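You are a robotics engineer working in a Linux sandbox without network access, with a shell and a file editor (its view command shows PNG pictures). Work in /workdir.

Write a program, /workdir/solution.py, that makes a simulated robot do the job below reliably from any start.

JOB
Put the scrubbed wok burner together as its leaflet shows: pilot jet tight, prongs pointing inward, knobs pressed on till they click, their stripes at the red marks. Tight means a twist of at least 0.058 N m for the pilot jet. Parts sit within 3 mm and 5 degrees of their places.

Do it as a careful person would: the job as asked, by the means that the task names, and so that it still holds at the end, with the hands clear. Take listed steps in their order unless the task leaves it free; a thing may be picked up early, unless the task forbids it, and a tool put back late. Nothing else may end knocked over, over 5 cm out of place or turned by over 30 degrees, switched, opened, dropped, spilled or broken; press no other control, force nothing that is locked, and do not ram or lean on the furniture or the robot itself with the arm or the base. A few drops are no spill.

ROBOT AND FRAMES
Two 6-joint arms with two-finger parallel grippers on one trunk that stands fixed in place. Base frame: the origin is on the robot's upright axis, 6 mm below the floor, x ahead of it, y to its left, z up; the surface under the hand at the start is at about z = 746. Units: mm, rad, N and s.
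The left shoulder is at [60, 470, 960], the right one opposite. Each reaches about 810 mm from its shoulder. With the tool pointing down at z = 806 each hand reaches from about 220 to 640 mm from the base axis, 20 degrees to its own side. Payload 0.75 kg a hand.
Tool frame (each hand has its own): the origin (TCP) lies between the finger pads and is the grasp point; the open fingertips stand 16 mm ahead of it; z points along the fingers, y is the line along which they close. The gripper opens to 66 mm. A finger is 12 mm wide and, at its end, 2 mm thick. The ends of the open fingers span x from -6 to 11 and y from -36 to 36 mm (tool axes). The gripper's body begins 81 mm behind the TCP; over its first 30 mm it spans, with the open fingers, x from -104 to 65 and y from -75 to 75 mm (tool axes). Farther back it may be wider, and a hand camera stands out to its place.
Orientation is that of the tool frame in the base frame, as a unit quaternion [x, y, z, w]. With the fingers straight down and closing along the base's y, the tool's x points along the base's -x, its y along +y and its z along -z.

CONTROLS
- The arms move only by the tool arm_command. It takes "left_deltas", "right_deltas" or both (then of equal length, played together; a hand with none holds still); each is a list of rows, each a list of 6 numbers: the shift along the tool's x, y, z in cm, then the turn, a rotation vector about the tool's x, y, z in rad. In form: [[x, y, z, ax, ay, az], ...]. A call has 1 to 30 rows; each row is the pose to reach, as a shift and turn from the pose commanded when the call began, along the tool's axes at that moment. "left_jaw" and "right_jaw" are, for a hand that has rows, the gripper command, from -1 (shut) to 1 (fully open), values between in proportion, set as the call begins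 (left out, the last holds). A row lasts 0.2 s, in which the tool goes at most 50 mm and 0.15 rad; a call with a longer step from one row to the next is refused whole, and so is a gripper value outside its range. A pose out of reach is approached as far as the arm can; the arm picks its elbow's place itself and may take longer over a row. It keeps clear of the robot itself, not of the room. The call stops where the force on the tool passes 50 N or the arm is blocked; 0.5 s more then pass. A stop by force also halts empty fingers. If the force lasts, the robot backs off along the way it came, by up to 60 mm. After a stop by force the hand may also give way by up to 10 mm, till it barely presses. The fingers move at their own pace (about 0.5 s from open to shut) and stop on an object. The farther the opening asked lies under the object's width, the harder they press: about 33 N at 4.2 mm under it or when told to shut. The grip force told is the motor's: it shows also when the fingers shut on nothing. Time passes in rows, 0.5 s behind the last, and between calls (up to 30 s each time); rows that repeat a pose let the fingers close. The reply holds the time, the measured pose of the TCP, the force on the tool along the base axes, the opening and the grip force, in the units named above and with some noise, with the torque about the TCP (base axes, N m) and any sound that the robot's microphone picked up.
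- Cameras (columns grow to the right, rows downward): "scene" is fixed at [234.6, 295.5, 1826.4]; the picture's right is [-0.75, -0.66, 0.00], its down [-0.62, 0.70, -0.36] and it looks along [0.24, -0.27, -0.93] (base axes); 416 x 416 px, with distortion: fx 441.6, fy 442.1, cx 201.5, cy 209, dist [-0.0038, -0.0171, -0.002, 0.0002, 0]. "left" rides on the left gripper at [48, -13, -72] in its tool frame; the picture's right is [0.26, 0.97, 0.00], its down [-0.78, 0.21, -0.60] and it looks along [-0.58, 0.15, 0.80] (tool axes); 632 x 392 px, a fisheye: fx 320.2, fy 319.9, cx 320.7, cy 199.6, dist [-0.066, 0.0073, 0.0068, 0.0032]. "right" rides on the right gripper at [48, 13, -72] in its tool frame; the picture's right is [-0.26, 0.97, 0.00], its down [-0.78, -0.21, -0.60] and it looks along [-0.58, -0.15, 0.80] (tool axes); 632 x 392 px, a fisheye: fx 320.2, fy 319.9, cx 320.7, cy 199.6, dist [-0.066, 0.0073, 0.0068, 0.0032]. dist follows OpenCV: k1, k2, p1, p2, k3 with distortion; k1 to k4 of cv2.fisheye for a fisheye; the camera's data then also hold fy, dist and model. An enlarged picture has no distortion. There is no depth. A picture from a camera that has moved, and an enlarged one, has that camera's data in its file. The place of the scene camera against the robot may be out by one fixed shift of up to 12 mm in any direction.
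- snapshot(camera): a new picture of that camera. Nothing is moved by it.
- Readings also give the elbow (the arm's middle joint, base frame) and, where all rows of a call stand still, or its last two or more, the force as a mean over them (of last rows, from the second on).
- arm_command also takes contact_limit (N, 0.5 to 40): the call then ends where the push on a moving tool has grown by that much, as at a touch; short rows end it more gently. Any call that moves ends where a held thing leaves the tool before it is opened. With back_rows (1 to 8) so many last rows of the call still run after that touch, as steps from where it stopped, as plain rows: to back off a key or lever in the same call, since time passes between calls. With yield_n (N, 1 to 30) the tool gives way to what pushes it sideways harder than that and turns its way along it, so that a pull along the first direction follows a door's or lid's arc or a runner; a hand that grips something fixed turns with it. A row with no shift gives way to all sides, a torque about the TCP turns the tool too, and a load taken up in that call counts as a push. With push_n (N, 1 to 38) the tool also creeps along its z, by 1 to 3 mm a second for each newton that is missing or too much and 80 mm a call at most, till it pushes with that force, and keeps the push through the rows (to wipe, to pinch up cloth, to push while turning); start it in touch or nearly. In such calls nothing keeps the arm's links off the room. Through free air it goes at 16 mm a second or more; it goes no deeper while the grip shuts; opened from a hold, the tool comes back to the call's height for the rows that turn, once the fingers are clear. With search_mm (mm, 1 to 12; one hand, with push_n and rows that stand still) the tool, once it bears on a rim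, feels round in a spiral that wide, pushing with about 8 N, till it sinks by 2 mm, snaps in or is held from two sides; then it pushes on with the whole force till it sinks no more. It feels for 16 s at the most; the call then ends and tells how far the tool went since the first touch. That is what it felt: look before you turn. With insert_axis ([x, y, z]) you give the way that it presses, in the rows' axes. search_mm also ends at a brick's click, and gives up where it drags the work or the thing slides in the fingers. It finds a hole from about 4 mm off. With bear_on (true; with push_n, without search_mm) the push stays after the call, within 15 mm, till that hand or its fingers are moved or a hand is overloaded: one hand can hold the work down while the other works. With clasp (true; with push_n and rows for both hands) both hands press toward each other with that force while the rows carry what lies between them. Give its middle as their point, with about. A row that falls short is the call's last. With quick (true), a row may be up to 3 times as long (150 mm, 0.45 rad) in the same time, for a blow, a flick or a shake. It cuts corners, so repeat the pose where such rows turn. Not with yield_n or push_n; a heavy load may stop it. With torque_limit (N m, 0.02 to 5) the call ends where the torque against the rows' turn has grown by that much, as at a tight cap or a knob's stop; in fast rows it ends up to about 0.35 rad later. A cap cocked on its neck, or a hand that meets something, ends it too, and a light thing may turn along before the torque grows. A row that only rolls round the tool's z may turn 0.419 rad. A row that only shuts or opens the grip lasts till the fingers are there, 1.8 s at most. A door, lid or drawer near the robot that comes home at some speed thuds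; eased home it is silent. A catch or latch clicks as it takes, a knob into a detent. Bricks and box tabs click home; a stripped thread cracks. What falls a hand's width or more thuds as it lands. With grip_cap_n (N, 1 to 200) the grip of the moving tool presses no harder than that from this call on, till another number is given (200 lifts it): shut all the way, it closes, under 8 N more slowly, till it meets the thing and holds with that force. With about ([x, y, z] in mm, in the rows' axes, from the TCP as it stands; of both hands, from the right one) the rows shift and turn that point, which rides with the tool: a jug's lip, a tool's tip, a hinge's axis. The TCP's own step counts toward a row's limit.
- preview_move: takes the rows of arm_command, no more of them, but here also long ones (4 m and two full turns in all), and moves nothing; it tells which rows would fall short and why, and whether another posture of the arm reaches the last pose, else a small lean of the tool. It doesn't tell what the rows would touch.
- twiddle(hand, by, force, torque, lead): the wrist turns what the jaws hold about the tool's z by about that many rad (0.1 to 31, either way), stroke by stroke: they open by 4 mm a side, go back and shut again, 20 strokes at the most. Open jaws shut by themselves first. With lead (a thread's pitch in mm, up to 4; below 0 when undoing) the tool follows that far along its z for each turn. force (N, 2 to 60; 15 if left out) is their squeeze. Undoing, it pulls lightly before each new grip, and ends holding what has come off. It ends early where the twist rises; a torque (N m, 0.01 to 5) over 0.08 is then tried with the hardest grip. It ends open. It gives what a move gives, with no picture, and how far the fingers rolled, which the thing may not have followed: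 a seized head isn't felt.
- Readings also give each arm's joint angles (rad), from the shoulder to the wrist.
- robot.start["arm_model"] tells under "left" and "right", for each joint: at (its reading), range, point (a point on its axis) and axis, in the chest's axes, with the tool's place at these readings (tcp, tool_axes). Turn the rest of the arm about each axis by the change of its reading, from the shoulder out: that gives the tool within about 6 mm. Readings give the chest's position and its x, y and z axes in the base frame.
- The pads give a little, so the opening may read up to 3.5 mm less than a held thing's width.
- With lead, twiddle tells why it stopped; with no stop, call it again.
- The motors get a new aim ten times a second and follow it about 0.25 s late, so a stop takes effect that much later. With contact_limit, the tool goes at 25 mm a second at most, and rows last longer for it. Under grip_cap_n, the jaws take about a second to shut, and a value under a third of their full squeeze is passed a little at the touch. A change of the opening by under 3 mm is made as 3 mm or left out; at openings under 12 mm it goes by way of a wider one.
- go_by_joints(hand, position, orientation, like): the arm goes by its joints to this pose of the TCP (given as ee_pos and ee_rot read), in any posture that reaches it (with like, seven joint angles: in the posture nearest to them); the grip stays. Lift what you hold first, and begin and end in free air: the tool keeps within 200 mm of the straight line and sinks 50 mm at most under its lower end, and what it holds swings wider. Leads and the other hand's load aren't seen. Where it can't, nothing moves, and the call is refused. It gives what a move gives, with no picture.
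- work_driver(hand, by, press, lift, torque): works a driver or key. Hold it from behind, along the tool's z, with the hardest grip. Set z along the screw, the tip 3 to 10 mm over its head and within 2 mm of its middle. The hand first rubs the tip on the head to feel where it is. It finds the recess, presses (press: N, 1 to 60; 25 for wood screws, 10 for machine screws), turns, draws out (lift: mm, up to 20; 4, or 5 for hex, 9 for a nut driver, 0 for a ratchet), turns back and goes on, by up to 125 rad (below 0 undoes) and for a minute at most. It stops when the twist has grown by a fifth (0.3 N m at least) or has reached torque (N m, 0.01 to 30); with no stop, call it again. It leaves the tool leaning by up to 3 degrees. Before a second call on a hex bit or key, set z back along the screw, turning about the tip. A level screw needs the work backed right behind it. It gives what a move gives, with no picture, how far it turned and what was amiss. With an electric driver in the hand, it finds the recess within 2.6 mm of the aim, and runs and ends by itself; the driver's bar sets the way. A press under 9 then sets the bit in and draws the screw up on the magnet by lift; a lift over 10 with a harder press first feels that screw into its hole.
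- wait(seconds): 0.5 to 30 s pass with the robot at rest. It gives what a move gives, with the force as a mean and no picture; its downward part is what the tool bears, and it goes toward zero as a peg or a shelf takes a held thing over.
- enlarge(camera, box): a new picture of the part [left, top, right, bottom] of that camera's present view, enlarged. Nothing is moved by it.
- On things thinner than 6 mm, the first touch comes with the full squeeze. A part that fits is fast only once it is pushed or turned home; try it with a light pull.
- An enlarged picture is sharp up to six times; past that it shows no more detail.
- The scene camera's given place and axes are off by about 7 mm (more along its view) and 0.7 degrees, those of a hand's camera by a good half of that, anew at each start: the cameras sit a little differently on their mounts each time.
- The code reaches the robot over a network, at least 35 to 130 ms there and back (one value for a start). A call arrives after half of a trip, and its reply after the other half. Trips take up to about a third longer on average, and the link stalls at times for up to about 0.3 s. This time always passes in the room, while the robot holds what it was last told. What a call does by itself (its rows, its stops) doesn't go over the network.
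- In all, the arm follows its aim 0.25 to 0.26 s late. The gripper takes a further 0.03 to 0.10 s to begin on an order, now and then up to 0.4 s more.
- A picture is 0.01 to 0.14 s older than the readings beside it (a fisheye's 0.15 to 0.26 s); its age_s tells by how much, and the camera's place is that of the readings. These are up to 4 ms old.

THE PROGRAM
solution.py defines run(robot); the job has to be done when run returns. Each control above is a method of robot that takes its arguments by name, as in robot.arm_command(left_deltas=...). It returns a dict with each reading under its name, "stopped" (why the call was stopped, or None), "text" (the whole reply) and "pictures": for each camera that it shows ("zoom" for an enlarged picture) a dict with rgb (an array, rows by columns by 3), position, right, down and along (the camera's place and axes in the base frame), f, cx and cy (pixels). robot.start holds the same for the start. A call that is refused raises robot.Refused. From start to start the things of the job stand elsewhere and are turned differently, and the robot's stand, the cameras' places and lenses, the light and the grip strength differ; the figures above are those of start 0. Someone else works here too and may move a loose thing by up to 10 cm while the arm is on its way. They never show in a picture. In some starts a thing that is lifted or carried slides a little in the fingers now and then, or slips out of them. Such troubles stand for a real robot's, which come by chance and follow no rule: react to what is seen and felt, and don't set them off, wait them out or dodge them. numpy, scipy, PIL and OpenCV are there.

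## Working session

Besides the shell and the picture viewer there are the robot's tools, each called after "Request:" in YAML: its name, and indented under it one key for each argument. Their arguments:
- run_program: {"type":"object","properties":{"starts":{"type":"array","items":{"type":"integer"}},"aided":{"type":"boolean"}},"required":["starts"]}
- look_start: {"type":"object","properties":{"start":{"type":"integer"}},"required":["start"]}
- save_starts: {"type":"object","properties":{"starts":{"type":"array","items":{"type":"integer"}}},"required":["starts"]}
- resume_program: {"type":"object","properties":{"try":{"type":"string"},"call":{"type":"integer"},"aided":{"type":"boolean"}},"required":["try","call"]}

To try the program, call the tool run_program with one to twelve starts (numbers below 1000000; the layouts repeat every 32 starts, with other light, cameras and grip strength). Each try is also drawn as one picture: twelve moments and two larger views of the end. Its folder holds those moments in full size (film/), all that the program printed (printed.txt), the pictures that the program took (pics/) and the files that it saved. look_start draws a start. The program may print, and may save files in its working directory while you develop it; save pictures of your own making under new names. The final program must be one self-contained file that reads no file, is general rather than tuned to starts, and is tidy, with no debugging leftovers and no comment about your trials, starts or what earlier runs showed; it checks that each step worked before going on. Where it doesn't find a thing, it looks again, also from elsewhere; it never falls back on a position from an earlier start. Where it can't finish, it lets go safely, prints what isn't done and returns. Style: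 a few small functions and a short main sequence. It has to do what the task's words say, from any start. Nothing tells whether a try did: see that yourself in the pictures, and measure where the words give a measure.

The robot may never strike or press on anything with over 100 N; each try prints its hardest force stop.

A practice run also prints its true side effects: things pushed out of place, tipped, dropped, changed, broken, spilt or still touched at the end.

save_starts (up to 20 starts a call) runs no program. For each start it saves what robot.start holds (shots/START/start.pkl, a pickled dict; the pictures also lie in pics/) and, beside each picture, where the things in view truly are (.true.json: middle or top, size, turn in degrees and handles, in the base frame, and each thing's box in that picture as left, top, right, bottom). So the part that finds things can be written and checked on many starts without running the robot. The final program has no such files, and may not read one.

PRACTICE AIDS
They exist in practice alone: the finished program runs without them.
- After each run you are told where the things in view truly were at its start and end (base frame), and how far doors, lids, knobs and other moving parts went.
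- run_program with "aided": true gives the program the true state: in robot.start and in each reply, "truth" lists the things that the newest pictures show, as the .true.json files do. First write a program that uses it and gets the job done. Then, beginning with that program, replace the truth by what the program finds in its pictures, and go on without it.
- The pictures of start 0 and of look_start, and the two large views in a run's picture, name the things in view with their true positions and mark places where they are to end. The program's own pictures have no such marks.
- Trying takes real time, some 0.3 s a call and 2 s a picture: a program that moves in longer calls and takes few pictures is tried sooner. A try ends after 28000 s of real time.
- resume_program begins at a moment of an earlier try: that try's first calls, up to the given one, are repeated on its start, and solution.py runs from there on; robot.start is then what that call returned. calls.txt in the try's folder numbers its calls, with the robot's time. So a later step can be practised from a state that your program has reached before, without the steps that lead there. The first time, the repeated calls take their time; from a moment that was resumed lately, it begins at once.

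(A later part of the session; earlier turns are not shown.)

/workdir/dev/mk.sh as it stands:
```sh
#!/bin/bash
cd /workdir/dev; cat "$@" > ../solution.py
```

```bash
cd /workdir; cat src/mk.sh; wc -l src/*.py; cat dev/ed.py; cat src/7plan.py
```

```text
#!/bin/bash
cd /workdir/src
cat 1geo.py 2parts.py 3vis.py 4kin.py 5arm.py 6see.py 7plan.py 8bench.py $(ls 9*.py 2>/dev/null) > /tmp/core.py
cat /tmp/core.py "$@" > ../solution.py
   161 src/1geo.py
   106 src/2parts.py
   153 src/3vis.py
    49 src/4kin.py
   237 src/5arm.py
   131 src/6see.py
   187 src/7plan.py
   243 src/8bench.py
   365 src/9act.py
    41 src/chaos.py
   111 src/dbg.py
     6 src/full.py
    23 src/x1.py
    11 src/x10.py
     4 src/x11.py
    27 src/x12.py
     2 src/x13.py
     8 src/x14.py
    13 src/x15.py
     4 src/x2.py
    32 src/x3.py
    11 src/x4.py
     9 src/x5.py
    22 src/x6.py
    10 src/x7.py
    26 src/x8.py
     6 src/x9.py
  1998 total
import os,re
os.chdir('/workdir/src')
def sub(fn,a,b,cnt=1):
    s=open(fn).read();assert a in s,(fn,a);open(fn,'w').write(s.replace(a,b,cnt))
def put(fn,name,code):
    """replace def/class `name` (first match) by code"""
    s=open(fn).read();m=re.search(r'^( *)(def|class) %s\b'%name,s,re.M);assert m,(fn,name)
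    e=re.compile(r'\n+(?= {0,%d}\S)|\n*\Z'%len(m[1])).search(s,m.end())
    code=code.strip('\n')
    open(fn,'w').write(s[:m.start()]+code+s[e.start() if code else e.end():])
# ---------------------------------------------------------------- planning

class Terrain:
    """The heights of all that stands on the table, on a grid."""
    CELL, CORNER, CELLS = 2, np.array([-500, -700]), np.array([450, 700])

    def __init__(self, things, stand, board):
        grid = np.stack(np.meshgrid(*[c + self.CELL * np.arange(n) for c, n in zip(self.CORNER, self.CELLS)], 0, indexing="ij"), -1)[:, :, 0]
        x, y, _ = np.moveaxis(apply(inv(board), grid), 2, 0)
        leaflet, cloth = (x > 160) & (abs(y) < 240), (y > 380) & (abs(x + 30) < 140)
        areas = [(abs(grid + [25, 0, 0]) <= [134, 110, 0]).all(2), (abs(x + 10) <= 170) & (abs(y) <= 370), leaflet, cloth, apply(inv(stand), grid)[..., 0] < 195]
        self.exact = np.select(areas, [0, BOARD_TOP, 4 * (x - 170), np.minimum(.6 * (y - 445), 100), stand[2, 3] + 850], TABLE_TOP)
        for shape, T in [(BODY, ORIGIN), *[(SOCKET.shape, board @ T @ shift(z=-2)) for T in HOLDERS], *things]:
            points = apply(T, shape.cloud(1.7))
            np.maximum.at(self.exact, self.cells(points), points[:, 2])
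        self.near, self.wide = [cv2.dilate(self.exact, cv2.getStructuringElement(cv2.MORPH_ELLIPSE, (n, n))) for n in (3, 11)]
        self.firm = cv2.erode(np.where(leaflet | cloth, TABLE_TOP, self.exact), np.ones((5, 5)))

    def cells(self, points):
        index = np.clip(np.rint((points[..., :2] - self.CORNER) / self.CELL), 0, self.CELLS - 1).astype(int)
        return index[..., 0], index[..., 1]

    def gap(self, poses, points, heights):
        """How far the points, carried to each of the poses, stay above the heights."""
        p = points @ np.swapaxes(poses[..., :3, :3], -1, -2) + poses[..., None, :3, 3]
        return (p[..., 2] - heights[self.cells(p)]).min(-1)

    def landing(self, shape, R, eye, ray):
        """The pose of a shape, turned by R, that has come down along a ray with its middle until it rests."""
        centred, height = shift(*-apply(R, shape.middle)) @ R, BOARD_TOP + 20
        for _ in range(3):
            height -= self.gap(shift(*eye + ray * (height - eye[2]) / ray[2]) @ centred, shape.cloud(5), self.firm)
        return shift(*eye + ray * (height - eye[2]) / ray[2]) @ centred

    def crowding(self, poses, opening):
        """How closely tool poses pass the things around them: infinite where they would touch."""
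        tips, rest = fingertips(opening).cloud(5), np.r_[knuckles(opening).cloud(12), PALM.cloud(16)]
        clear = (self.gap(poses, tips, self.exact) > 0) & (self.gap(poses, rest, self.near) > 4)
        wide = np.minimum(self.gap(poses, tips, self.wide), self.gap(poses, rest, self.wide) - 14)
        return np.where(clear, np.clip(-wide / 5, 0, 2) + np.clip(-3 * self.gap(poses, tips, self.near), 0, 15), np.inf)

    def headroom(self, T, points, margin):
        """How far a pose has to rise for the points that it carries to pass over everything."""
        return max(0., margin - self.gap(T, points, self.wide))


def options(arms, kind, pose, terrain, seating=0, choice=None):
    """For each arm and grip, the cost of holding a part in a pose, and the tool's pose in the part's frame.

    A ring that is let go over its seat may lean; with a seating of 1, as far as to touch down with its edge."""
    choice, leans = choice or kind.grips, np.unique(np.linspace(-1, 1, 5) * seating * kind.drop / kind.shape.radius)
    leaning = np.array([[motion(np.r_[0, 0, 0, lean * g["pose"][:3, 1]]) @ g["pose"] for g in choice] for lean in leans])
    holds, costs, best = np.concatenate(kind.alike[:, None, None] @ leaning), [], []
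    tools = pose @ holds
    slant = np.arccos(np.clip(-tools[..., 2, 2], -1, 1))
    for arm in arms:
        cost = np.maximum(strain(q := arm.solve(tools)), strain(arm.solve(shift(z=35) @ tools)))
        cost += 3 * slant ** 2 - tools[..., 2, 0] + 4 * np.resize(abs(leans), (len(holds), 1)) + [g["penalty"] / 2 for g in choice]
        if kind is GUARD and not seating:
            cost += np.interp(moment(q, kind.weight), (8.5, 10.2, 13), (0, .8, 23))
        cost[slant > 72 * DEG] = np.inf
        for k, grip in enumerate(choice):
            cost[np.argsort(cost[:, k])[14 * len(leans):], k] = np.inf
            left = np.isfinite(cost[:, k])
            if left.any():
                cost[left, k] += terrain.crowding(tools[left, k], min(grip["width"] + 4, 66) if seating else grip["opening"])
        costs.append(cost.min(0))
        best.append(holds[cost.argmin(0), np.arange(len(choice))])
    return np.concatenate(costs), np.concatenate(best)


def free_places(radius, terrain):
    """Patches of the table in front of the burner on which nothing lies."""
    clear = lathe([(r, 1) for r in np.arange(0, radius + 5, 10)]).reshape(-1, 3)
    return [T for y in range(-240, 161, 80) if terrain.gap(T := shift(-190 - max(radius, 70), y, TABLE_TOP), clear, terrain.wide) > 0]


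def stands(part, terrain):
    """Ways to set a part down for a new grip: the pose to let go in, and the pose in which it then rests."""
    kind = part.kind
    sockets = [(T @ R, T @ R) for T in SOCKETS for R in spins(2) if kind is PRONG and terrain.gap(T, np.array([[0, 0, 20]]), terrain.near) > 0]
    turns = [(R, R) for R in spins(1 if kind.round else 8) if kind is not PRONG]
    if kind is KNOB:
        turns += [(R @ turn("x", lean * DEG), R) for R in spins(8) for lean in (35, -35)]
    if part.pose[2, 2] < .8:
        turns += [(R, R) for R in spins(8) @ (turn("y", np.pi / 2) if kind.round else shift(*-part.pose[:3, 3]) @ part.pose)]
    return sockets + [tuple(T @ shift(z=-apply(R, kind.shape.cloud(5))[:, 2].min()) @ R for R in pair)
                      for T in free_places(kind.shape.radius, terrain) for pair in turns]


def about_seat(bench, part):
    """The terrain that the fingers must clear at a part's seat; the one inside the burner ring may brush the crown."""
    return bench.terrain(part, *[p for p in bench.parts if part.kind is RING and p.kind in (INNER, CROWN)])


class Move:
    """One arm's taking a part and setting it down at a goal.

    A prong let go leaning backward rocks over onto its toe, so it is bowed a little, and more where the yielding arm pushes it back.
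    A knob is set down turned a little, since the yielding wrist twists it back as it presses."""
    DETOUR = 3

    def __init__(self, arms, part, place, rest, taking, giving, later):
        k = np.argmin(taking[0] + giving[0])
        self.arm, self.other = arms if k < len(part.kind.grips) else arms[::-1]
        self.part, self.grip, self.cost, self.last = part, part.kind.grips[k % len(part.kind.grips)], taking[0][k] + giving[0][k] + later, not later
        self.hold, self.place, self.rest = taking[1][k], place, rest
        allowance = {PRONG: turn("y", (1 - .7 * place[0, 0]) * DEG), KNOB: turn("z", -self.arm.side * DEG)}.get(part.kind, ORIGIN)
        self.goal = place @ allowance @ giving[1][k] @ inv(self.hold)

    def adapt(self, bench):
        """Turns the goal of a round part to suit the way it really sits in the hand."""
        (cost,), (hold,) = options([self.arm], self.part.kind, self.place, about_seat(bench, self.part), 1.1, [dict(self.grip, pose=self.hold)])
        if np.isfinite(cost):
            self.goal = self.place @ hold @ inv(self.hold)
        elif self.arm.solve(self.over(0))[2] < LOWEST[2]:
            raise Mishap(f"the {self.part.kind.name} sits askew in the hand")

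    def foot(self):
        """Where the middle of the part's foot is in the tool's frame."""
        return inv(self.hold)[:3, 3]

    def over(self, height, inward=0, aside=0):
        """The tool's pose with the part over its goal, and off it toward the shoulder or to the side."""
        x, y = unit(self.arm.inward(self.goal))
        return shift(inward * x - aside * y, inward * y + aside * x, height) @ self.goal @ self.hold


def cheapest(moves):
    return min((move for move in moves if move and np.isfinite(move.cost)), key=lambda move: move.cost, default=None)


def plan(bench, part, seat):
    """The first move of the best way to bring a part to its seat, by way of up to three stands."""
    arms, kind, terrain = bench.arms, part.kind, bench.terrain(part)
    taking, seating = options(arms, kind, part.pose, terrain), options(arms, kind, shift(z=kind.drop) @ seat, about_seat(bench, part), .6)
    moves, detour = [Move(arms, part, seat, seat, taking, seating, 0)], Move.DETOUR * (2 if kind is PRONG else 1)
    if moves[0].cost > taking[0].min() + seating[0].min() + detour:
        places = stands(part, terrain)
        giving = [options(arms, kind, put, terrain) for put, _ in places]
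        retaking = np.array([g[0] if np.allclose(put, rest) else options(arms, kind, rest, terrain)[0] + 3 for g, (put, rest) in zip(giving, places)])
        if places:
            later = (retaking + seating[0]).min(1) + detour
            for _ in range(2):
                later = np.minimum(later, (retaking + np.min([g[0] + cost for g, cost in zip(giving, later)], 0)).min(1) + detour)
            moves += [Move(arms, part, *place, taking, g, cost) for place, g, cost in zip(places, giving, later)]
    return cheapest(moves)


def make_way(bench, part):
    """The move that takes the nearest loose neighbour of a part off to a stand."""
    loose = [p for p in bench.parts if p is not part and p.seat is None and p.pose is not None]
    other = min(loose, key=lambda p: norm(p.middle() - part.middle()) - p.kind.shape.radius, default=part)
    arms, kind, terrain = bench.arms, other.kind, bench.terrain(other)
    taking = options(arms, kind, other.pose, terrain)
    return cheapest(Move(arms, other, put, rest, taking, options(arms, kind, put, terrain), 1) for put, rest in stands(other, terrain)
                    if norm(other.middle() - part.middle()) < 120 < norm(put[:3, 3] - part.middle()))


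def strokes(bench, part, seat):
    """The arm, and its tool's poses, that give the pilot jet a quarter turn most easily."""
    terrain, found = bench.terrain(part), []
    for arm, grip in product(bench.arms, grips((0, 0, 21), "y", 5, 14, 30, (0, 55))):
        tools = seat @ spins(24)[::-1] @ grip["pose"]
        cost = strain(q := arm.solve(tools)) + terrain.crowding(tools, 30) + 3 * np.arccos(-tools[0, 2, 2]) ** 2
        cost[abs(q - np.roll(q, 1, 0)).max(1) > 1] = np.inf
        found += [(np.roll(cost, -k)[:7].max(), arm, np.roll(tools, -k, 0)[:7]) for k in range(24)]
    return min(found, key=lambda f: f[0])[1:]


def pulls(bench):
    """How each arm should draw the burner toward itself, so that the far sockets come within easy reach; 35 mm in all at most."""
    ways = np.array([[arm.inward(far) for far in SOCKETS[:2]] for arm in bench.arms])
    loose, toward = np.concatenate([apply(T, shape.cloud(5)) for shape, T in bench.things()]), unit(ways.sum(1))
    vacant = [all(norm((T - far)[:3, 3]) > 10 for _, T in bench.things()) for far in SOCKETS[:2]]

    def room(slide):
        return (abs(loose[loose[:, 2] < -5, :2] - slide + [24, 0]) - [134, 110]).max(1).min(initial=30)

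    def cost(lengths):
        slide = lengths @ toward
        barred = norm(slide - bench.board[:2, 3]) > 35 or room(slide) < room(0)
        excess = np.maximum(norm(ways - slide, axis=2) - [[720, 735], [735, 720]], 0).min(0)
        return excess ** 2 @ vacant + (1e6 if barred else 200) * np.count_nonzero(lengths)
    return np.diag(min(product((0, 12, 19, 26, 33), repeat=2), key=cost)) @ toward
```

```bash
cd /workdir; cat src/8bench.py
```

```text
# ---------------------------------------------------------------- the workplace

SLIDING = blur((8, 8, .01), (1e-5, 1e-5, .06))


class Part:
    def __init__(self, kind, pose=None):
        self.kind, self.pose, self.spread = kind, pose, blur(1, .02)
        self.seat, self.fast, self.fallen = None, kind not in (JET, KNOB), False

    def middle(self):
        return apply(self.pose, self.kind.shape.middle)

    def setback(self):
        """How far the fingers must slide in and out: they cannot pass down through a ring that stands on its edge."""
        return 26 * (self.kind.drop > 0 and abs(self.pose[2, 2]) < .5)


def viewpoint(arm, point, swing, tilt, roll, distance):
    """A tool pose from which the camera sees a point between the fingertips, or the nearest that the arm reaches."""
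    away = -unit(arm.inward(shift(*point)))
    R = turn("z", np.arctan2(away[1], away[0]) + swing * DEG) @ turn("y", np.pi - tilt * DEG) @ turn("z", roll * DEG)
    T = shift(*point) @ R @ shift(*-arm.mount[:3, 3] - distance * unit(arm.PAD - arm.mount[:3, 3]))
    while arm.solve(T)[2] < .55 and arm.inward(T) @ away < -300:
        T = shift(*-10 * away) @ T
    return T


class Bench:
    """The robot's arms and cameras, and what is known of the parts."""
    LOOKOUTS = np.array([(-60, -280, -40), (-200, -40, -40), (-30, 260, -40), (40, 0, -20)])

    def __init__(self, robot):
        self.arms = []
        self.arms += [Arm(robot, name, self.arms) for name in ("left", "right")]
        self.scene, self.stand, self.board, self.earlier = Camera(robot, "scene", self.arms), ORIGIN, ORIGIN, []
        self.parts = [Part(PRONG, T) for T in HOLDERS] + [Part(kind) for kind in (GUARD, FLAME, RING, KNOB, KNOB, CROWN, INNER, JET)]

    def things(self, *without):
        return [(p.kind.shape, p.pose) for p in self.parts if p not in without and p.pose is not None]

    def terrain(self, *without):
        return Terrain(self.things(*without), self.stand, self.board)

    def backdrop(self, *without):
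        return [(BODY, ORIGIN), (CASING, ORIGIN), (BOARD, self.board), (TABLE, self.board), *self.things(*without)]

    def find_burner(self):
        self.scene.mount = shift(-580, -10, -800) @ self.scene.lens.given
        picture = self.scene.zoom(np.zeros(3), 420)
        lock_roughly(picture, range(-16, 17, 4), 110)
        self.scene.mount = picture.pose
        pictures = [self.scene.zoom(DECK, 160), *[self.scene.zoom(p, 240) for p in self.LOOKOUTS[[0, 2]]]]
        if lock(pictures, [(BODY, ORIGIN), (BOARD, ORIGIN)], SURROUNDINGS[::2], (10, .03), (8, 5, 3)) < .3:
            raise Mishap("the burner is not to be seen")
        self.scene.mount = pictures[0].pose
        leaning = self.scene.mount @ inv(self.scene.lens.given)
        self.stand = turn("z", twist_of(leaning)[5]) @ shift(*-inv(leaning)[:3, 3])
        self.restand(ORIGIN)

    def find(self, part, camera, views, least=.5):
        """Searches some pictures of a camera for a part; tells whether it was found."""
        kind, terrain, part.pose, best = part.kind, self.terrain(part), None, 0
        for rank, ray in enumerate(spots(views, kind, self.things(part), self.earlier)[:6]):
            T = terrain.landing(kind.shape, turn("y", kind.tilts[0] * DEG), camera.eye()[:3, 3], ray)
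            picture = camera.zoom(apply(T, kind.shape.middle), 2.5 * kind.shape.radius)
            score, T, length = search(picture, kind, ray, terrain, self.backdrop(part), part.fallen)
            if score > least and length * .85 ** rank > best:
                part.pose, part.spread, best = T, blur((4, 4, 2), .1), length * .85 ** rank
                if score > .62:
                    break
        return part.pose is not None

    def survey(self):
        """Looks for every part whose place is not known with the scene camera."""
        for arm in self.arms:
            self.park(arm, 1.2)
        self.keep_up(self.scene.zoom(DECK, 220), self.backdrop())
        views = [self.scene.zoom(point, 300) for point in self.LOOKOUTS]
        self.follow_board(views)
        lost = [part for part in self.parts if part.pose is None and not self.find(part, self.scene, views, .42 if part.fallen else .5)]
        self.earlier = self.earlier or [copy(view) for view in 2 * views if not lost]

    def scout(self):
        """Looks for every part whose place is not known with the hands' cameras."""
        for point, arm in zip(self.LOOKOUTS, [self.arms[k] for k in (1, 1, 0, 0)]):
            if lost := [part for part in self.parts if part.pose is None]:
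                self.travel(arm, viewpoint(arm, point, 0, 0, 0, 350))
                views = [arm.snapshot()]
                for part in lost:
                    self.find(part, arm, views)
                self.park(arm)

    def calibrate(self, arm):
        """Finds how an arm's camera sits, by its fingers, and how its joints' readings err, by views of the burner."""
        views = []
        for swing, tilt, roll in ((0, 15, 0), (40, 10, 0), (-30, 20, 60), (-25, 35, 110), (0, 25, -70)):
            q = arm.solve(viewpoint(arm, DECK, swing * arm.side, tilt, roll * arm.side, 270))
            arm.follow(np.clip(q, LOWEST, HIGHEST), pace=45, rest=2)
            views.append((arm.angles, arm.snapshot(), arm.zoom(DECK, 160)))
        pictures = [picture for view in views for picture in view[1:]]
        for picture in pictures:
            picture.pose, picture.masks = arm.mount, [(knuckles(66), inv(arm.mount))]
        M, score, _ = fit(pictures, [(fingertips(66), ORIGIN)], (), arm.mount[:3, 3], (4, .005), (40, 30, 20, 10, 5, 3))
        arm.mount = arm.bracket = inv(M) @ arm.mount
        for angles, whole, close in views:
            whole.pose = arm.pose(angles) @ arm.mount
            whole.masks = close.masks = [(shape, inv(arm.mount)) for shape, _ in arm.shapes()]
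            lock_roughly(whole, (0,) if len(arm.sightings) > 2 else range(-8, 9, 4), 16 if len(arm.sightings) > 2 else 70)
            close.pose = whole.pose
            if lock([whole, close], [(BODY, ORIGIN)], self.backdrop()[1:], (5, .02), (5, 3)) > .5:
                arm.calibrate(angles, whole.pose, DECK, blur(.2, .002))
        if score < .4 or len(arm.sightings) < 3:
            raise Mishap(f"the {arm.name} arm cannot be calibrated")

    def view(self, arm, part):
        """A picture of a part and the spread of the picture's pose, which is corrected by the burner where that shows."""
        picture, middle, doubt = arm.look(part.middle()), part.middle(), blur(.7, .004)
        if norm(middle[:2]) < 160 and middle[2] > 0:
            masks, picture.masks = picture.masks, [*picture.masks, (part.kind.shape, inv(picture.pose) @ part.pose)]
            self.keep_up(picture, things := self.backdrop(part))
            M, score, cov = fit([picture], things[:2], things[2:], middle, blur((1.5, 1.5, 1), .005), (6, 4, 3))
            picture.masks = masks
            if score > .45:
                picture.pose, doubt = inv(M) @ picture.pose, cov
        return picture, doubt

    def keep_up(self, picture, things, least=2.3):
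        """Follows the burner where a picture shows that it has slid on its board."""
        for reaches in ((20, 12, 8, 5), (50, 35, 24, 16, 10, 5)):
            M, score, _ = fit([picture], things[:2], things[2:], np.zeros(3), SLIDING, reaches, 300)
            if score > .5:
                if norm(twist_of(M) * [1, 1, 0, 0, 0, 100]) > least:
                    picture.pose = inv(M) @ picture.pose
                    self.restand(inv(M))
                return

    def follow_board(self, views):
        """Follows the board, with the parts on it, where some pictures show that it has slid on the table."""
        M, score, _ = fit(views, [(BOARD, self.board)], [t for t in self.backdrop() if t[0] is not BOARD], np.zeros(3), SLIDING, (24, 16, 10, 5, 3))
        if score > .4 and norm(twist_of(M) * [1, 1, 0, 0, 0, 300]) > 4:
            self.board = M @ self.board
            for part in self.parts:
                if part.pose is not None and BOARD_TOP < part.middle()[2] < 0:
                    part.pose, part.spread = M @ part.pose, part.spread + blur((3, 3, .1), .01)

    def restand(self, M):
        """Moves the robot, all else that is not on the burner, and one of the two sets of earlier pictures, against the burner."""
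        self.stand, self.board, self.scene.mount = M @ self.stand, M @ self.board, M @ self.scene.mount
        for arm in self.arms:
            arm.base = self.stand @ arm.shoulder
        for picture in self.earlier[:len(self.LOOKOUTS)]:
            picture.pose = self.scene.mount
        for part in self.parts:
            if part.pose is not None and (part.middle()[2] < 0 or any(arm.held is part for arm in self.arms)):
                part.pose = M @ part.pose

    def observe(self, arm, part, seat=None):
        """Updates a part's pose from a picture of an arm's camera; returns the score, NaN where the part is hidden.

        A knob may show its stripe at the other end. A part near the given seat is in it where that explains the picture about as well."""
        (picture, doubt), shape, others = self.view(arm, part), part.kind.shape, self.backdrop(part)
        ways = [track(picture, shape, part.pose @ R, part.spread, others, doubt + blur(.15, .004)) for R in spins(1 + (part.kind is KNOB))]
        score, T, spread = ways[-1] if ways[-1][0] > ways[0][0] + .08 else ways[0]
        if seat is not None and norm(apply(T - seat, shape.middle)) < 25:
            play, reaches = (.05, (12, 7, 4, 3)) if part.kind is PRONG else (1e-4, (7, 4, 3))
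            M, close, _ = fit([picture], [(shape, seat)], others, seat[:3, 3], (.5, .5, .01, play, play, .03), reaches)
            if close > .4 and (close > score or evidence(picture, (shape, M @ seat), others) > .82 * evidence(picture, (shape, T), others)):
                score, T = max(score, close), M @ seat
        if score > .35:
            part.pose, part.spread = T, spread
        arm.latest = picture
        return score

    def rethink(self, arm, part):
        """Searches an arm's latest picture afresh for a part that fits it poorly; tells whether another pose fits clearly better."""
        picture, others = arm.latest, self.backdrop(part)
        score, T, length = search(picture, part.kind, unit(part.middle() - picture.pose[:3, 3]), self.terrain(part), others, part.fallen)
        if better := score > .58 and length > 1.15 * evidence(picture, (part.kind.shape, part.pose), others):
            part.pose, part.spread = T, blur(2, .05)
        return better

    def triangulate(self, part, guess):
        """Refines a part's pose, or another guess at it, by the latest pictures of both hands together."""
        pictures, shape, others = [arm.latest for arm in self.arms], part.kind.shape, self.backdrop(part)
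        fits = [(T, *fit(pictures, [(shape, T)], others, sigma=(3, .1), reaches=(20, 12, 8, 5, 3, 3))) for T in (part.pose, guess)]
        T, M, score, _ = max(fits, key=lambda found: found[2])
        if score > .45:
            part.pose = M @ T

    def facets(self, arm, part):
        """How the six edges of the pilot jet stand, as a complex number whose angle goes round once in a sixth of a turn."""
        picture, _ = self.view(arm, part)
        T = fit([picture], [(JET.shape, part.pose)], self.backdrop(part), sigma=(.7, .7, 1.5, .01, .01, .01), reaches=(6, 4, 3))[0] @ part.pose
        x, y, _ = apply(inv(T), picture.pose[:3, 3])
        a = np.arctan2(y, x) + np.arange(-46, 47, 2) * DEG
        shade = picture.at(picture.project(apply(T, [np.c_[7.6 * np.cos(a), 7.6 * np.sin(a), 0 * a + z] for z in range(14, 28)])))
        return np.gradient(shade[..., 0].mean(0)) ** 2 @ np.exp(6j * a)

    def travel(self, arm, goal, opening=None):
        """Swings an arm to a pose, just high enough to pass over everything."""
        points, terrain, other = hand_cloud(66), self.terrain(arm.held), self.other(arm)
        if arm.held:
            points = np.r_[hand_cloud(arm.opening), apply(inv(arm.pose()) @ arm.held.pose, arm.held.kind.shape.cloud(8))]
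        ends, heights = np.array([arm.angles, np.clip(arm.solve(goal), LOWEST - .06, HIGHEST + .02)]), np.maximum(terrain.wide, -10)
        for level in range(10, 300, 10):
            a, b = [arm.raised(q, level - z) for q, z in zip(ends, terrain.gap(arm.pose(ends), points, 0 * heights))]
            if terrain.gap(arm.pose(np.linspace(a, b, 40)), points, heights).min() > 18:
                break
        if cdist(np.concatenate([arm.bulk(q) for q in (*np.linspace(a, b, 12)[1:], ends[1])]), other.bulk(other.angles)).min() < 50 and not other.held:
            self.park(other)
        arm.follow(a, b, pace=26 if arm.held else 45, rest=0)
        arm.follow(ends[1], pace=22, opening=opening)

    def other(self, arm):
        return self.arms[arm is self.arms[0]]

    def park(self, arm, swing=.1):
        q = np.array([arm.side * swing, -.35, 2.05, 0, 1.44, 0])
        if abs(arm.angles - q).max() > .1:
            self.travel(arm, arm.pose(q), opening=66)

    def watch(self, arm, part, staying=True):
        """Takes an arm's camera to where it sees a part well, across the line of most doubt; tells whether there is such a place."""
        other, terrain, point, views = self.other(arm), self.terrain(), part.middle(), []
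        doubt, here = part.spread[:3, :3] / np.trace(part.spread[:3, :3]), arm.pose()
        rival = np.concatenate([other.bulk(other.angles) - [0, 0, z] for z in (0, 40)])
        poses = [viewpoint(arm, point, swing, tilt, 0, distance + part.kind.shape.radius / 2)
                 for swing, tilt, distance in product((-50, -25, 0, 25, 50), (0, 15, 30), (200, 260, 330))]
        for T in [here] * staying + poses:
            q, eye = arm.solve(T), T @ arm.mount
            if terrain.gap(T, hand_cloud(66), terrain.wide) > 20 and (not other.held or cdist(rival, arm.bulk(q)).min() > 65):
                arm.lens.pose = eye
                arm.lens.masks = [(s, inv(eye) @ P) for s, P in other.shapes()] + [(s, inv(arm.mount)) for s, _ in arm.shapes()]
                ray, far = unit(point - eye[:3, 3]), norm(point - eye[:3, 3])
                shown = Outline(arm.lens, [(part.kind.shape, part.pose)], self.backdrop(part)).weight.sum() * far
                views.append((strain(q) / 3 + max(far, 200) / 250 + 2 * ray @ doubt @ ray - 3 * np.log(shown + 1) - .4 * (T is here), T))
        best = min(views, key=lambda view: view[0], default=(0, here))[1]
        if best is not here:
            self.travel(arm, best, opening=66)
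        return bool(views)
```

```bash
cd /workdir; cat src/9act.py
```

```text
# ---------------------------------------------------------------- handling a part

def hover(bench, tool, opening, move=None):
    """The pose over a tool pose at which the hand, and what it carries in a move, is above the things around."""
    points = hand_cloud(opening)
    if move:
        points = np.r_[points, apply(inv(move.hold), move.part.kind.shape.cloud(5))]
    return shift(z=bench.terrain(move and move.part).headroom(tool, points, 12)) @ tool


def misfit(part, seat):
    """How far a part is beside and above a seat (mm), and how much it is tilted and turned (degrees)."""
    T, off = inv(seat) @ part.pose, (part.pose - seat)[:3, 3]
    return np.array([norm(off[:2]), off[2], np.arccos(min(T[2, 2], 1)) / DEG, 0 if part.kind.round else abs(np.arctan2(T[1, 0], T[0, 0])) / DEG])


def sight(bench, move, slide, helped, seat):
    """The score and pose of a held part that may have slid by so many mm; the other hand's camera helps if need be."""
    arm, part = move.arm, move.part
    part.pose, lever = arm.pose() @ inv(move.hold), np.kron(np.eye(2), arm.pose()[:3, :3])
    lever[:3, 3:] = np.cross(lever[3:, 3:], part.middle() - apply(arm.pose(), arm.PAD), axis=0)
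    part.spread = lever @ blur(slide, slide / 25) @ lever.T
    score = bench.observe(arm, part, seat)
    if helped or not score > .5:
        part.spread = part.spread + lever @ blur((slide, 0, slide), (0, slide / 25, 0)) @ lever.T
        if bench.watch(move.other, part):
            score = np.fmax(score, bench.observe(move.other, part, seat))
            if seat is None:
                bench.triangulate(part, arm.pose() @ inv(move.hold))
    return np.nan_to_num(score), part.pose


def gauge(bench, move, slide, helped=False, seat=None):
    """Measures how a part sits in the hand; where it does not show as expected, it may have slid much farther."""
    arm, part = move.arm, move.part
    if arm.opening < .5:
        raise Mishap(f"the {part.kind.name} has slipped out")
    score, pose = sight(bench, move, slide, helped, seat)
    if score < .5 and (again := sight(bench, move, 6, helped, seat))[0] > score + .1:
        score, pose = again
    if score < .35:
        raise Mishap(f"the {part.kind.name} has slipped")
    part.pose, move.hold = pose, inv(pose) @ arm.pose()
    if not part.kind.round and norm(twist_of(inv(move.hold) @ move.grip["pose"])[3:]) > (20 if part.kind is PRONG else 45) * DEG:
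        raise Mishap(f"the {part.kind.name} sits askew in the hand")


def runway(bench, move):
    """A step of 20 mm along the freest way by which a gripped part can be drawn inward until the shoulder can lift it."""
    arm, part, terrain = move.arm, move.part, bench.terrain(move.part)

    def bumps(step):
        way = np.array([shift(*k * step) for k in range(15)])
        way = way[:1 + overloaded(arm.solve(way @ arm.pose()), part.kind.weight, 10.3).sum()]
        return (terrain.gap(way @ part.pose, part.kind.shape.cloud(8), terrain.near) < -6).sum()
    return min((apply(turn("z", a * DEG), [*20 * unit(arm.inward(arm.pose())), 0]) for a in (0, 12, -12, 24, -24, 36, -36, 48, -48)), key=bumps)


def lift(bench, move):
    """Raises a part over its neighbours; as long as the shoulder is too weak for that, the part is drawn inward."""
    arm, part, start, height = move.arm, move.part, move.arm.pose(), 0
    arm.held = part
    if part.kind.heavy and part.middle()[2] < 0:
        step = shift(*runway(bench, move))
        for _ in range(16):
            if not overloaded(arm.angles, arm.load, np.interp(height, (0, 22), (8.5, STRENGTH))):
                break
            arm.heave(shift(z=min(height, 15)) @ start)
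            before, height = height, (arm.pose() - start)[2, 3]
            if height < before + 4 or height > 22:
                start = step @ start
    if height < 22:
        arm.reach(hover(bench, shift(z=15) @ arm.pose(), arm.opening, move))


def grasp(bench, arm, tool, grip, setback=0):
    """Lowers the open hand to a pose, or behind it and then on along the fingers, and shuts it."""
    start = tool @ shift(z=-setback)
    arm.reach(hover(bench, start, grip["opening"]), grip["opening"])
    arm.alight(start)
    for allowance in (1, 2):
        if (arm.pose() - start)[2, 3] < -2.2:
            arm.reach(shift(z=10) @ start)
            arm.alight(shift(z=allowance) @ start)
    if (arm.pose() - start)[2, 3] > 6:
        raise Mishap("the fingers met something")
    if setback:
        arm.reach(tool)
    arm.jaws(0)
    if abs(arm.opening - grip["width"]) > 8 or arm.opening < .5:
        raise Mishap("the grip missed")


def pick(bench, move):
    """Grips a part, after a last look from close by, and from elsewhere if that shows it poorly."""
    arm, part = move.arm, move.part
    bench.travel(arm, hover(bench, part.pose @ move.hold, 66), opening=66)
    part.spread = part.spread + blur(1, .02)
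    if bench.observe(arm, part) < .4:
        if not (bench.watch(arm, part, staying=False) and bench.observe(arm, part) > .45):
            part.pose = None
            raise Mishap(f"the {part.kind.name} is no longer there")
        bench.travel(arm, hover(bench, part.pose @ move.hold, 66))
    grasp(bench, arm, part.pose @ move.hold, move.grip, part.setback())
    move.hold = inv(part.pose) @ arm.pose()


def entered(part, seat):
    return (misfit(part, seat) < [4 + part.kind.drop / 2, part.kind.drop + part.kind.depth / 2, 20, 20]).all()


def insert(bench, move, offset, helped):
    """Lines a held part up over its goal and lowers it; tells whether it went in."""
    arm, part, kind = move.arm, move.part, move.part.kind
    if misfit(part, move.goal)[1] < kind.depth + 6 + kind.drop:
        arm.reach(move.over(kind.depth + 18 + kind.drop))
    gauge(bench, move, 1.2, helped)
    if misfit(part, move.goal)[2:].max() > 1.5:
        arm.reach(move.over(misfit(part, move.goal)[1]))
    arm.tare()
    arm.lower(move.over(kind.drop or kind.depth + 2.5, *offset), move.foot())
    if not kind.drop and arm.feel(move.goal[2, 3] + kind.depth - 5, move.foot(), 4):
        arm.lower(move.over(-3), move.foot(), within=None, push=2.5)
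    arm.ease()
    gauge(bench, move, 1.2, helped, move.goal if kind.round and not kind.drop and entered(part, move.goal) else None)
    return entered(part, shift(z=2.5 * (kind is CROWN)) @ move.goal)


def carry(bench, move):
    """Takes a gripped part to its goal."""
    arm, part, kind = move.arm, move.part, move.part.kind
    lift(bench, move)
    gauge(bench, move, 2)
    if move.last and kind.round:
        move.adapt(bench)
    bench.travel(arm, shift(z=20) @ hover(bench, move.over(0), arm.opening, move))
    gauge(bench, move, 1.5)
    arm.reach(hover(bench, move.over(0), arm.opening, move))
    arm.clicks = 0
    if move.last or kind is PRONG:
        inward = {PRONG: 1.6, RING: .4, FLAME: 0}.get(kind, .8)
        offsets = np.array([(0, 0), (0, 0), (-.6, 0), (1.2, 0), (0, 1.5), (0, -1.5), (-1.8, 0)]) + [inward, 0]
        if not any(insert(bench, move, offset, k > 1 or kind is PRONG) for k, offset in enumerate(offsets)):
            raise Mishap(f"the {kind.name} does not go in")
    else:
        arm.alight(move.over(-10), within=None, push=2.5)


def settle(move):
    """Sets a gripped part straight in its seat; a knob is then pressed, harder and harder, until it clicks."""
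    arm, part = move.arm, move.part
    _, above, *skew = misfit(part, move.goal)
    if max(skew) > 1.7 and not (part.kind.round and arm.held):
        arm.nudge(arm.solve(move.over(above)), rest=1)
        arm.alight(move.over(part.kind.drop - 2), point=move.foot(), within=None, push=2.5)
    if part.kind is KNOB and not part.fast:
        for force in range(6, 39, 4):
            if not arm.clicks and arm.support - arm.idle < 37:
                arm.press(move.foot(), force)
        part.fast = arm.clicks > 0
        arm.ease()


def let_go(bench, arm):
    """Opens the fingers a little and raises them clear; the arm slackens first, unless a ring is to drop over its collar."""
    part, arm.held = arm.held, None
    dropping = part and part.kind.drop
    if not dropping:
        arm.follow(arm.angles, rest=0)
    arm.jaws(arm.opening + (6 if dropping else 10))
    if part and part.setback():
        arm.reach(arm.pose() @ shift(z=-part.setback()), arm.opening + 8)
    arm.reach(hover(bench, arm.pose(), arm.opening))


def perform(bench, move):
    """Makes a move. A part that is nearly there is only set straight, and one that can hardly be held is only drawn nearer."""
    arm, part = move.arm, move.part
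    pick(bench, move)
    if entered(part, move.goal):
        arm.tare()
    elif move.grip["penalty"] > 10 and part.middle()[2] < 0:
        move.rest, move.last = shift(*arm.drag(3 * runway(bench, move))) @ part.pose, False
    else:
        carry(bench, move)
    if move.last or part.kind is PRONG:
        settle(move)
    part.pose, part.spread = move.rest, blur(1.5, .04)
    let_go(bench, arm)


def tighten(bench, part, seat):
    """Screws the pilot jet down with a light grip until it stops, and then with the hardest until that has twice slipped on it."""
    arm, tools = strokes(bench, part, seat)
    bench.travel(arm, hover(bench, tools[0], 30), opening=30)
    arm.alight(tools[0])
    part.pose, stalls = seat, 0
    before = bench.facets(arm, part)
    for _ in range(45):
        path = arm.solve(tools)
        arm.follow(path[0], rest=0)
        arm.jaws(0, 200 if stalls else 10)
        if abs(arm.opening - 13) > 5:
            break
        arm.follow(*path[1:], pace=45)
        arm.jaws(30)
        arm.follow(*path[-2::-1], pace=45)
        now = bench.facets(arm, part)
        before, stalls = now, stalls + 1 if abs(np.angle(now / before)) < .5 else 0
        if stalls == 3:
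            break
    part.fast = stalls == 3
    arm.jaws(30)
    arm.reach(hover(bench, arm.pose(), 30))


def draw_near(bench):
    """Slides the burner a little on its board, by a near socket, where a far socket is at the very end of the arms' reach."""
    for arm, socket, pull in zip(bench.arms, SOCKETS[:1:-1], pulls(bench)):
        if pull.any() and np.isfinite(costs := options([arm], SOCKET, socket, bench.terrain())[0]).any():
            grip = SOCKET.grips[costs.argmin()]
            bench.travel(arm, hover(bench, socket @ grip["pose"], 66), opening=66)
            grasp(bench, arm, socket @ grip["pose"], grip)
            bench.restand(shift(*-arm.drag(pull)))
            let_go(bench, arm)
            bench.travel(arm, viewpoint(arm, DECK, 0, 15, 0, 270), opening=66)
            bench.keep_up(arm.snapshot(), bench.backdrop(), 0)


# ---------------------------------------------------------------- the job

STEPS = [(JET, STUD @ shift(z=4.5)), (INNER, ORIGIN), (CROWN, shift(z=32.8)), (RING, ORIGIN), (FLAME, shift(z=26)), (GUARD, ORIGIN),
         *[(PRONG, T) for T in SOCKETS], *[(KNOB, T @ shift(z=3.8)) for T in SHAFTS]]


def seated(part, seat):
    return (misfit(part, seat) < ([2.8, 3, 2.2, 4] if part.kind is PRONG else [3.2, 3, 3.2, 6])).all()


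def inspect(bench, part, seat, choose=min):
    """Takes a close look, by choice with the nearer hand, at where a part is thought to be, and around there; tells whether it is found."""
    arm = choose(bench.arms, key=lambda arm: norm(arm.inward(part.pose)))
    for _ in range(2):
        rocking = np.r_[3 * part.pose[:3, 0], .06 * part.pose[:3, 1]] * (part.kind is PRONG)
        part.spread = part.spread + blur((2, 2, .5), .01) + np.outer(rocking, rocking)
        score = bench.observe(arm, part, seat) if bench.watch(arm, part) else np.nan
        if (score < (.8 if part.fallen else .65) and not entered(part, seat) and bench.rethink(arm, part)) or score > .45:
            return True
        if not bench.find(part, arm, [arm.snapshot()], .58):
            break
    part.pose = None
    return False


def locate(bench, part, seat):
    """Makes sure where a part is: where it was last seen, else anywhere on the table, else about its seat."""
    for stage in range(5):
        if stage == 1:
            bench.survey()
        elif stage == 3:
            bench.scout()
        elif stage:
            part.pose, part.spread = seat, blur(5, .12)
        if part.pose is not None and inspect(bench, part, seat):
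            return
    raise Mishap(f"the {part.kind.name} is not to be found")


def deliver(bench, part, seat):
    """Moves a part one stage toward its seat; tells whether it is then seen to be in it."""
    locate(bench, part, seat)
    if norm(misfit(part, seat)[:2]) < 15 and not seated(part, seat) and not inspect(bench, part, seat, max):
        locate(bench, part, seat)
    if seated(part, seat) and (part.fast or part.kind is JET):
        return True
    move = plan(bench, part, seat) or make_way(bench, part)
    if not move:
        raise Mishap(f"the {part.kind.name} is out of reach")
    perform(bench, move)
    return bench.observe(move.arm, move.part, move.rest) > .45 and seated(part, seat) and part.kind is not PRONG


def set_aside(bench, arm):
    """Sets down what a hand holds: where it is, or from over the burner on a free patch of the table."""
    part, shape, terrain = arm.held, arm.held.kind.shape, bench.terrain(arm.held)
    if norm(part.middle()[:2]) < 150 + shape.radius and part.middle()[2] > 0:
        hanging = shift(*-part.middle()[:2], 10 - apply(part.pose, shape.cloud(5))[:, 2].min()) @ arm.pose()
        tools = np.concatenate([T @ spins(12) @ hanging for T in free_places(shape.radius, terrain) or [shift(-260)]])
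        arm.follow(arm.raised(arm.angles, 50), pace=10)
        cost = strain(arm.solve(tools)) + np.minimum(terrain.crowding(tools, 66), 50) + norm(tools[:, :3, 3] - part.middle(), axis=1) / 200
        bench.travel(arm, shift(z=40) @ tools[cost.argmin()])
    part.spread = blur(4, .15)
    arm.alight(shift(z=TABLE_TOP - part.middle()[2]) @ arm.pose(), within=10, push=2.5)


def recover(bench):
    """Empties both hands and raises them clear."""
    for arm in bench.arms:
        with suppress(Mishap):
            if arm.held:
                arm.held.fallen = True
                if arm.opening > 1.5:
                    set_aside(bench, arm)
        with suppress(Mishap):
            let_go(bench, arm)


def install(bench, kind, seat):
    """Puts a part in its seat, starting over after a mishap."""
    loose = [part for part in bench.parts if part.kind is kind and part.seat is None]
    easiest = cheapest(plan(bench, part, seat) for part in loose if part.pose is not None and len(loose) > 1)
    part = easiest.part if easiest else loose[0]
    for _ in range(14):
        try:
            draw_near(bench)
            if deliver(bench, part, seat):
                if kind is JET:
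                    tighten(bench, part, seat)
                if part.fast:
                    part.seat = seat
                    return
        except Mishap:
            if sum(arm.stops for arm in bench.arms) > 3:
                raise
            recover(bench)
    raise Mishap(f"the {kind.name} cannot be put in")


def prepare(bench):
    for arm in bench.arms:
        arm.jump(np.array([-.6 * arm.side, 0, 1.75, 0, 1.39, 0]))
        arm.follow(np.array([1.2 * arm.side, -.35, 2.05, 0, 1.44, 0]), pace=45, opening=66)
    bench.find_burner()
    bench.survey()
    for arm in bench.arms:
        bench.calibrate(arm)
        bench.park(arm)
    bench.scout()


def review(bench):
    """Looks once more at the loose parts on top, which a knock may have shifted, and sets them right."""
    for part in bench.parts[::-1]:
        if part.kind in (CROWN, FLAME, PRONG):
            seat, part.seat = part.seat, None
            install(bench, part.kind, seat)


def assemble(bench):
    prepare(bench)
    for kind, seat in STEPS:
        install(bench, kind, seat)
    review(bench)


def run(robot):
    bench = Bench(robot)
    try:
        assemble(bench)
    except (Mishap, robot.Refused) as trouble:
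        recover(bench)
        print(f"Stopped because {trouble}. Not in place:", ", ".join(part.kind.name for part in bench.parts if part.seat is None))
    for arm in bench.arms:
        with suppress(Mishap):
            bench.park(arm, .6)
```

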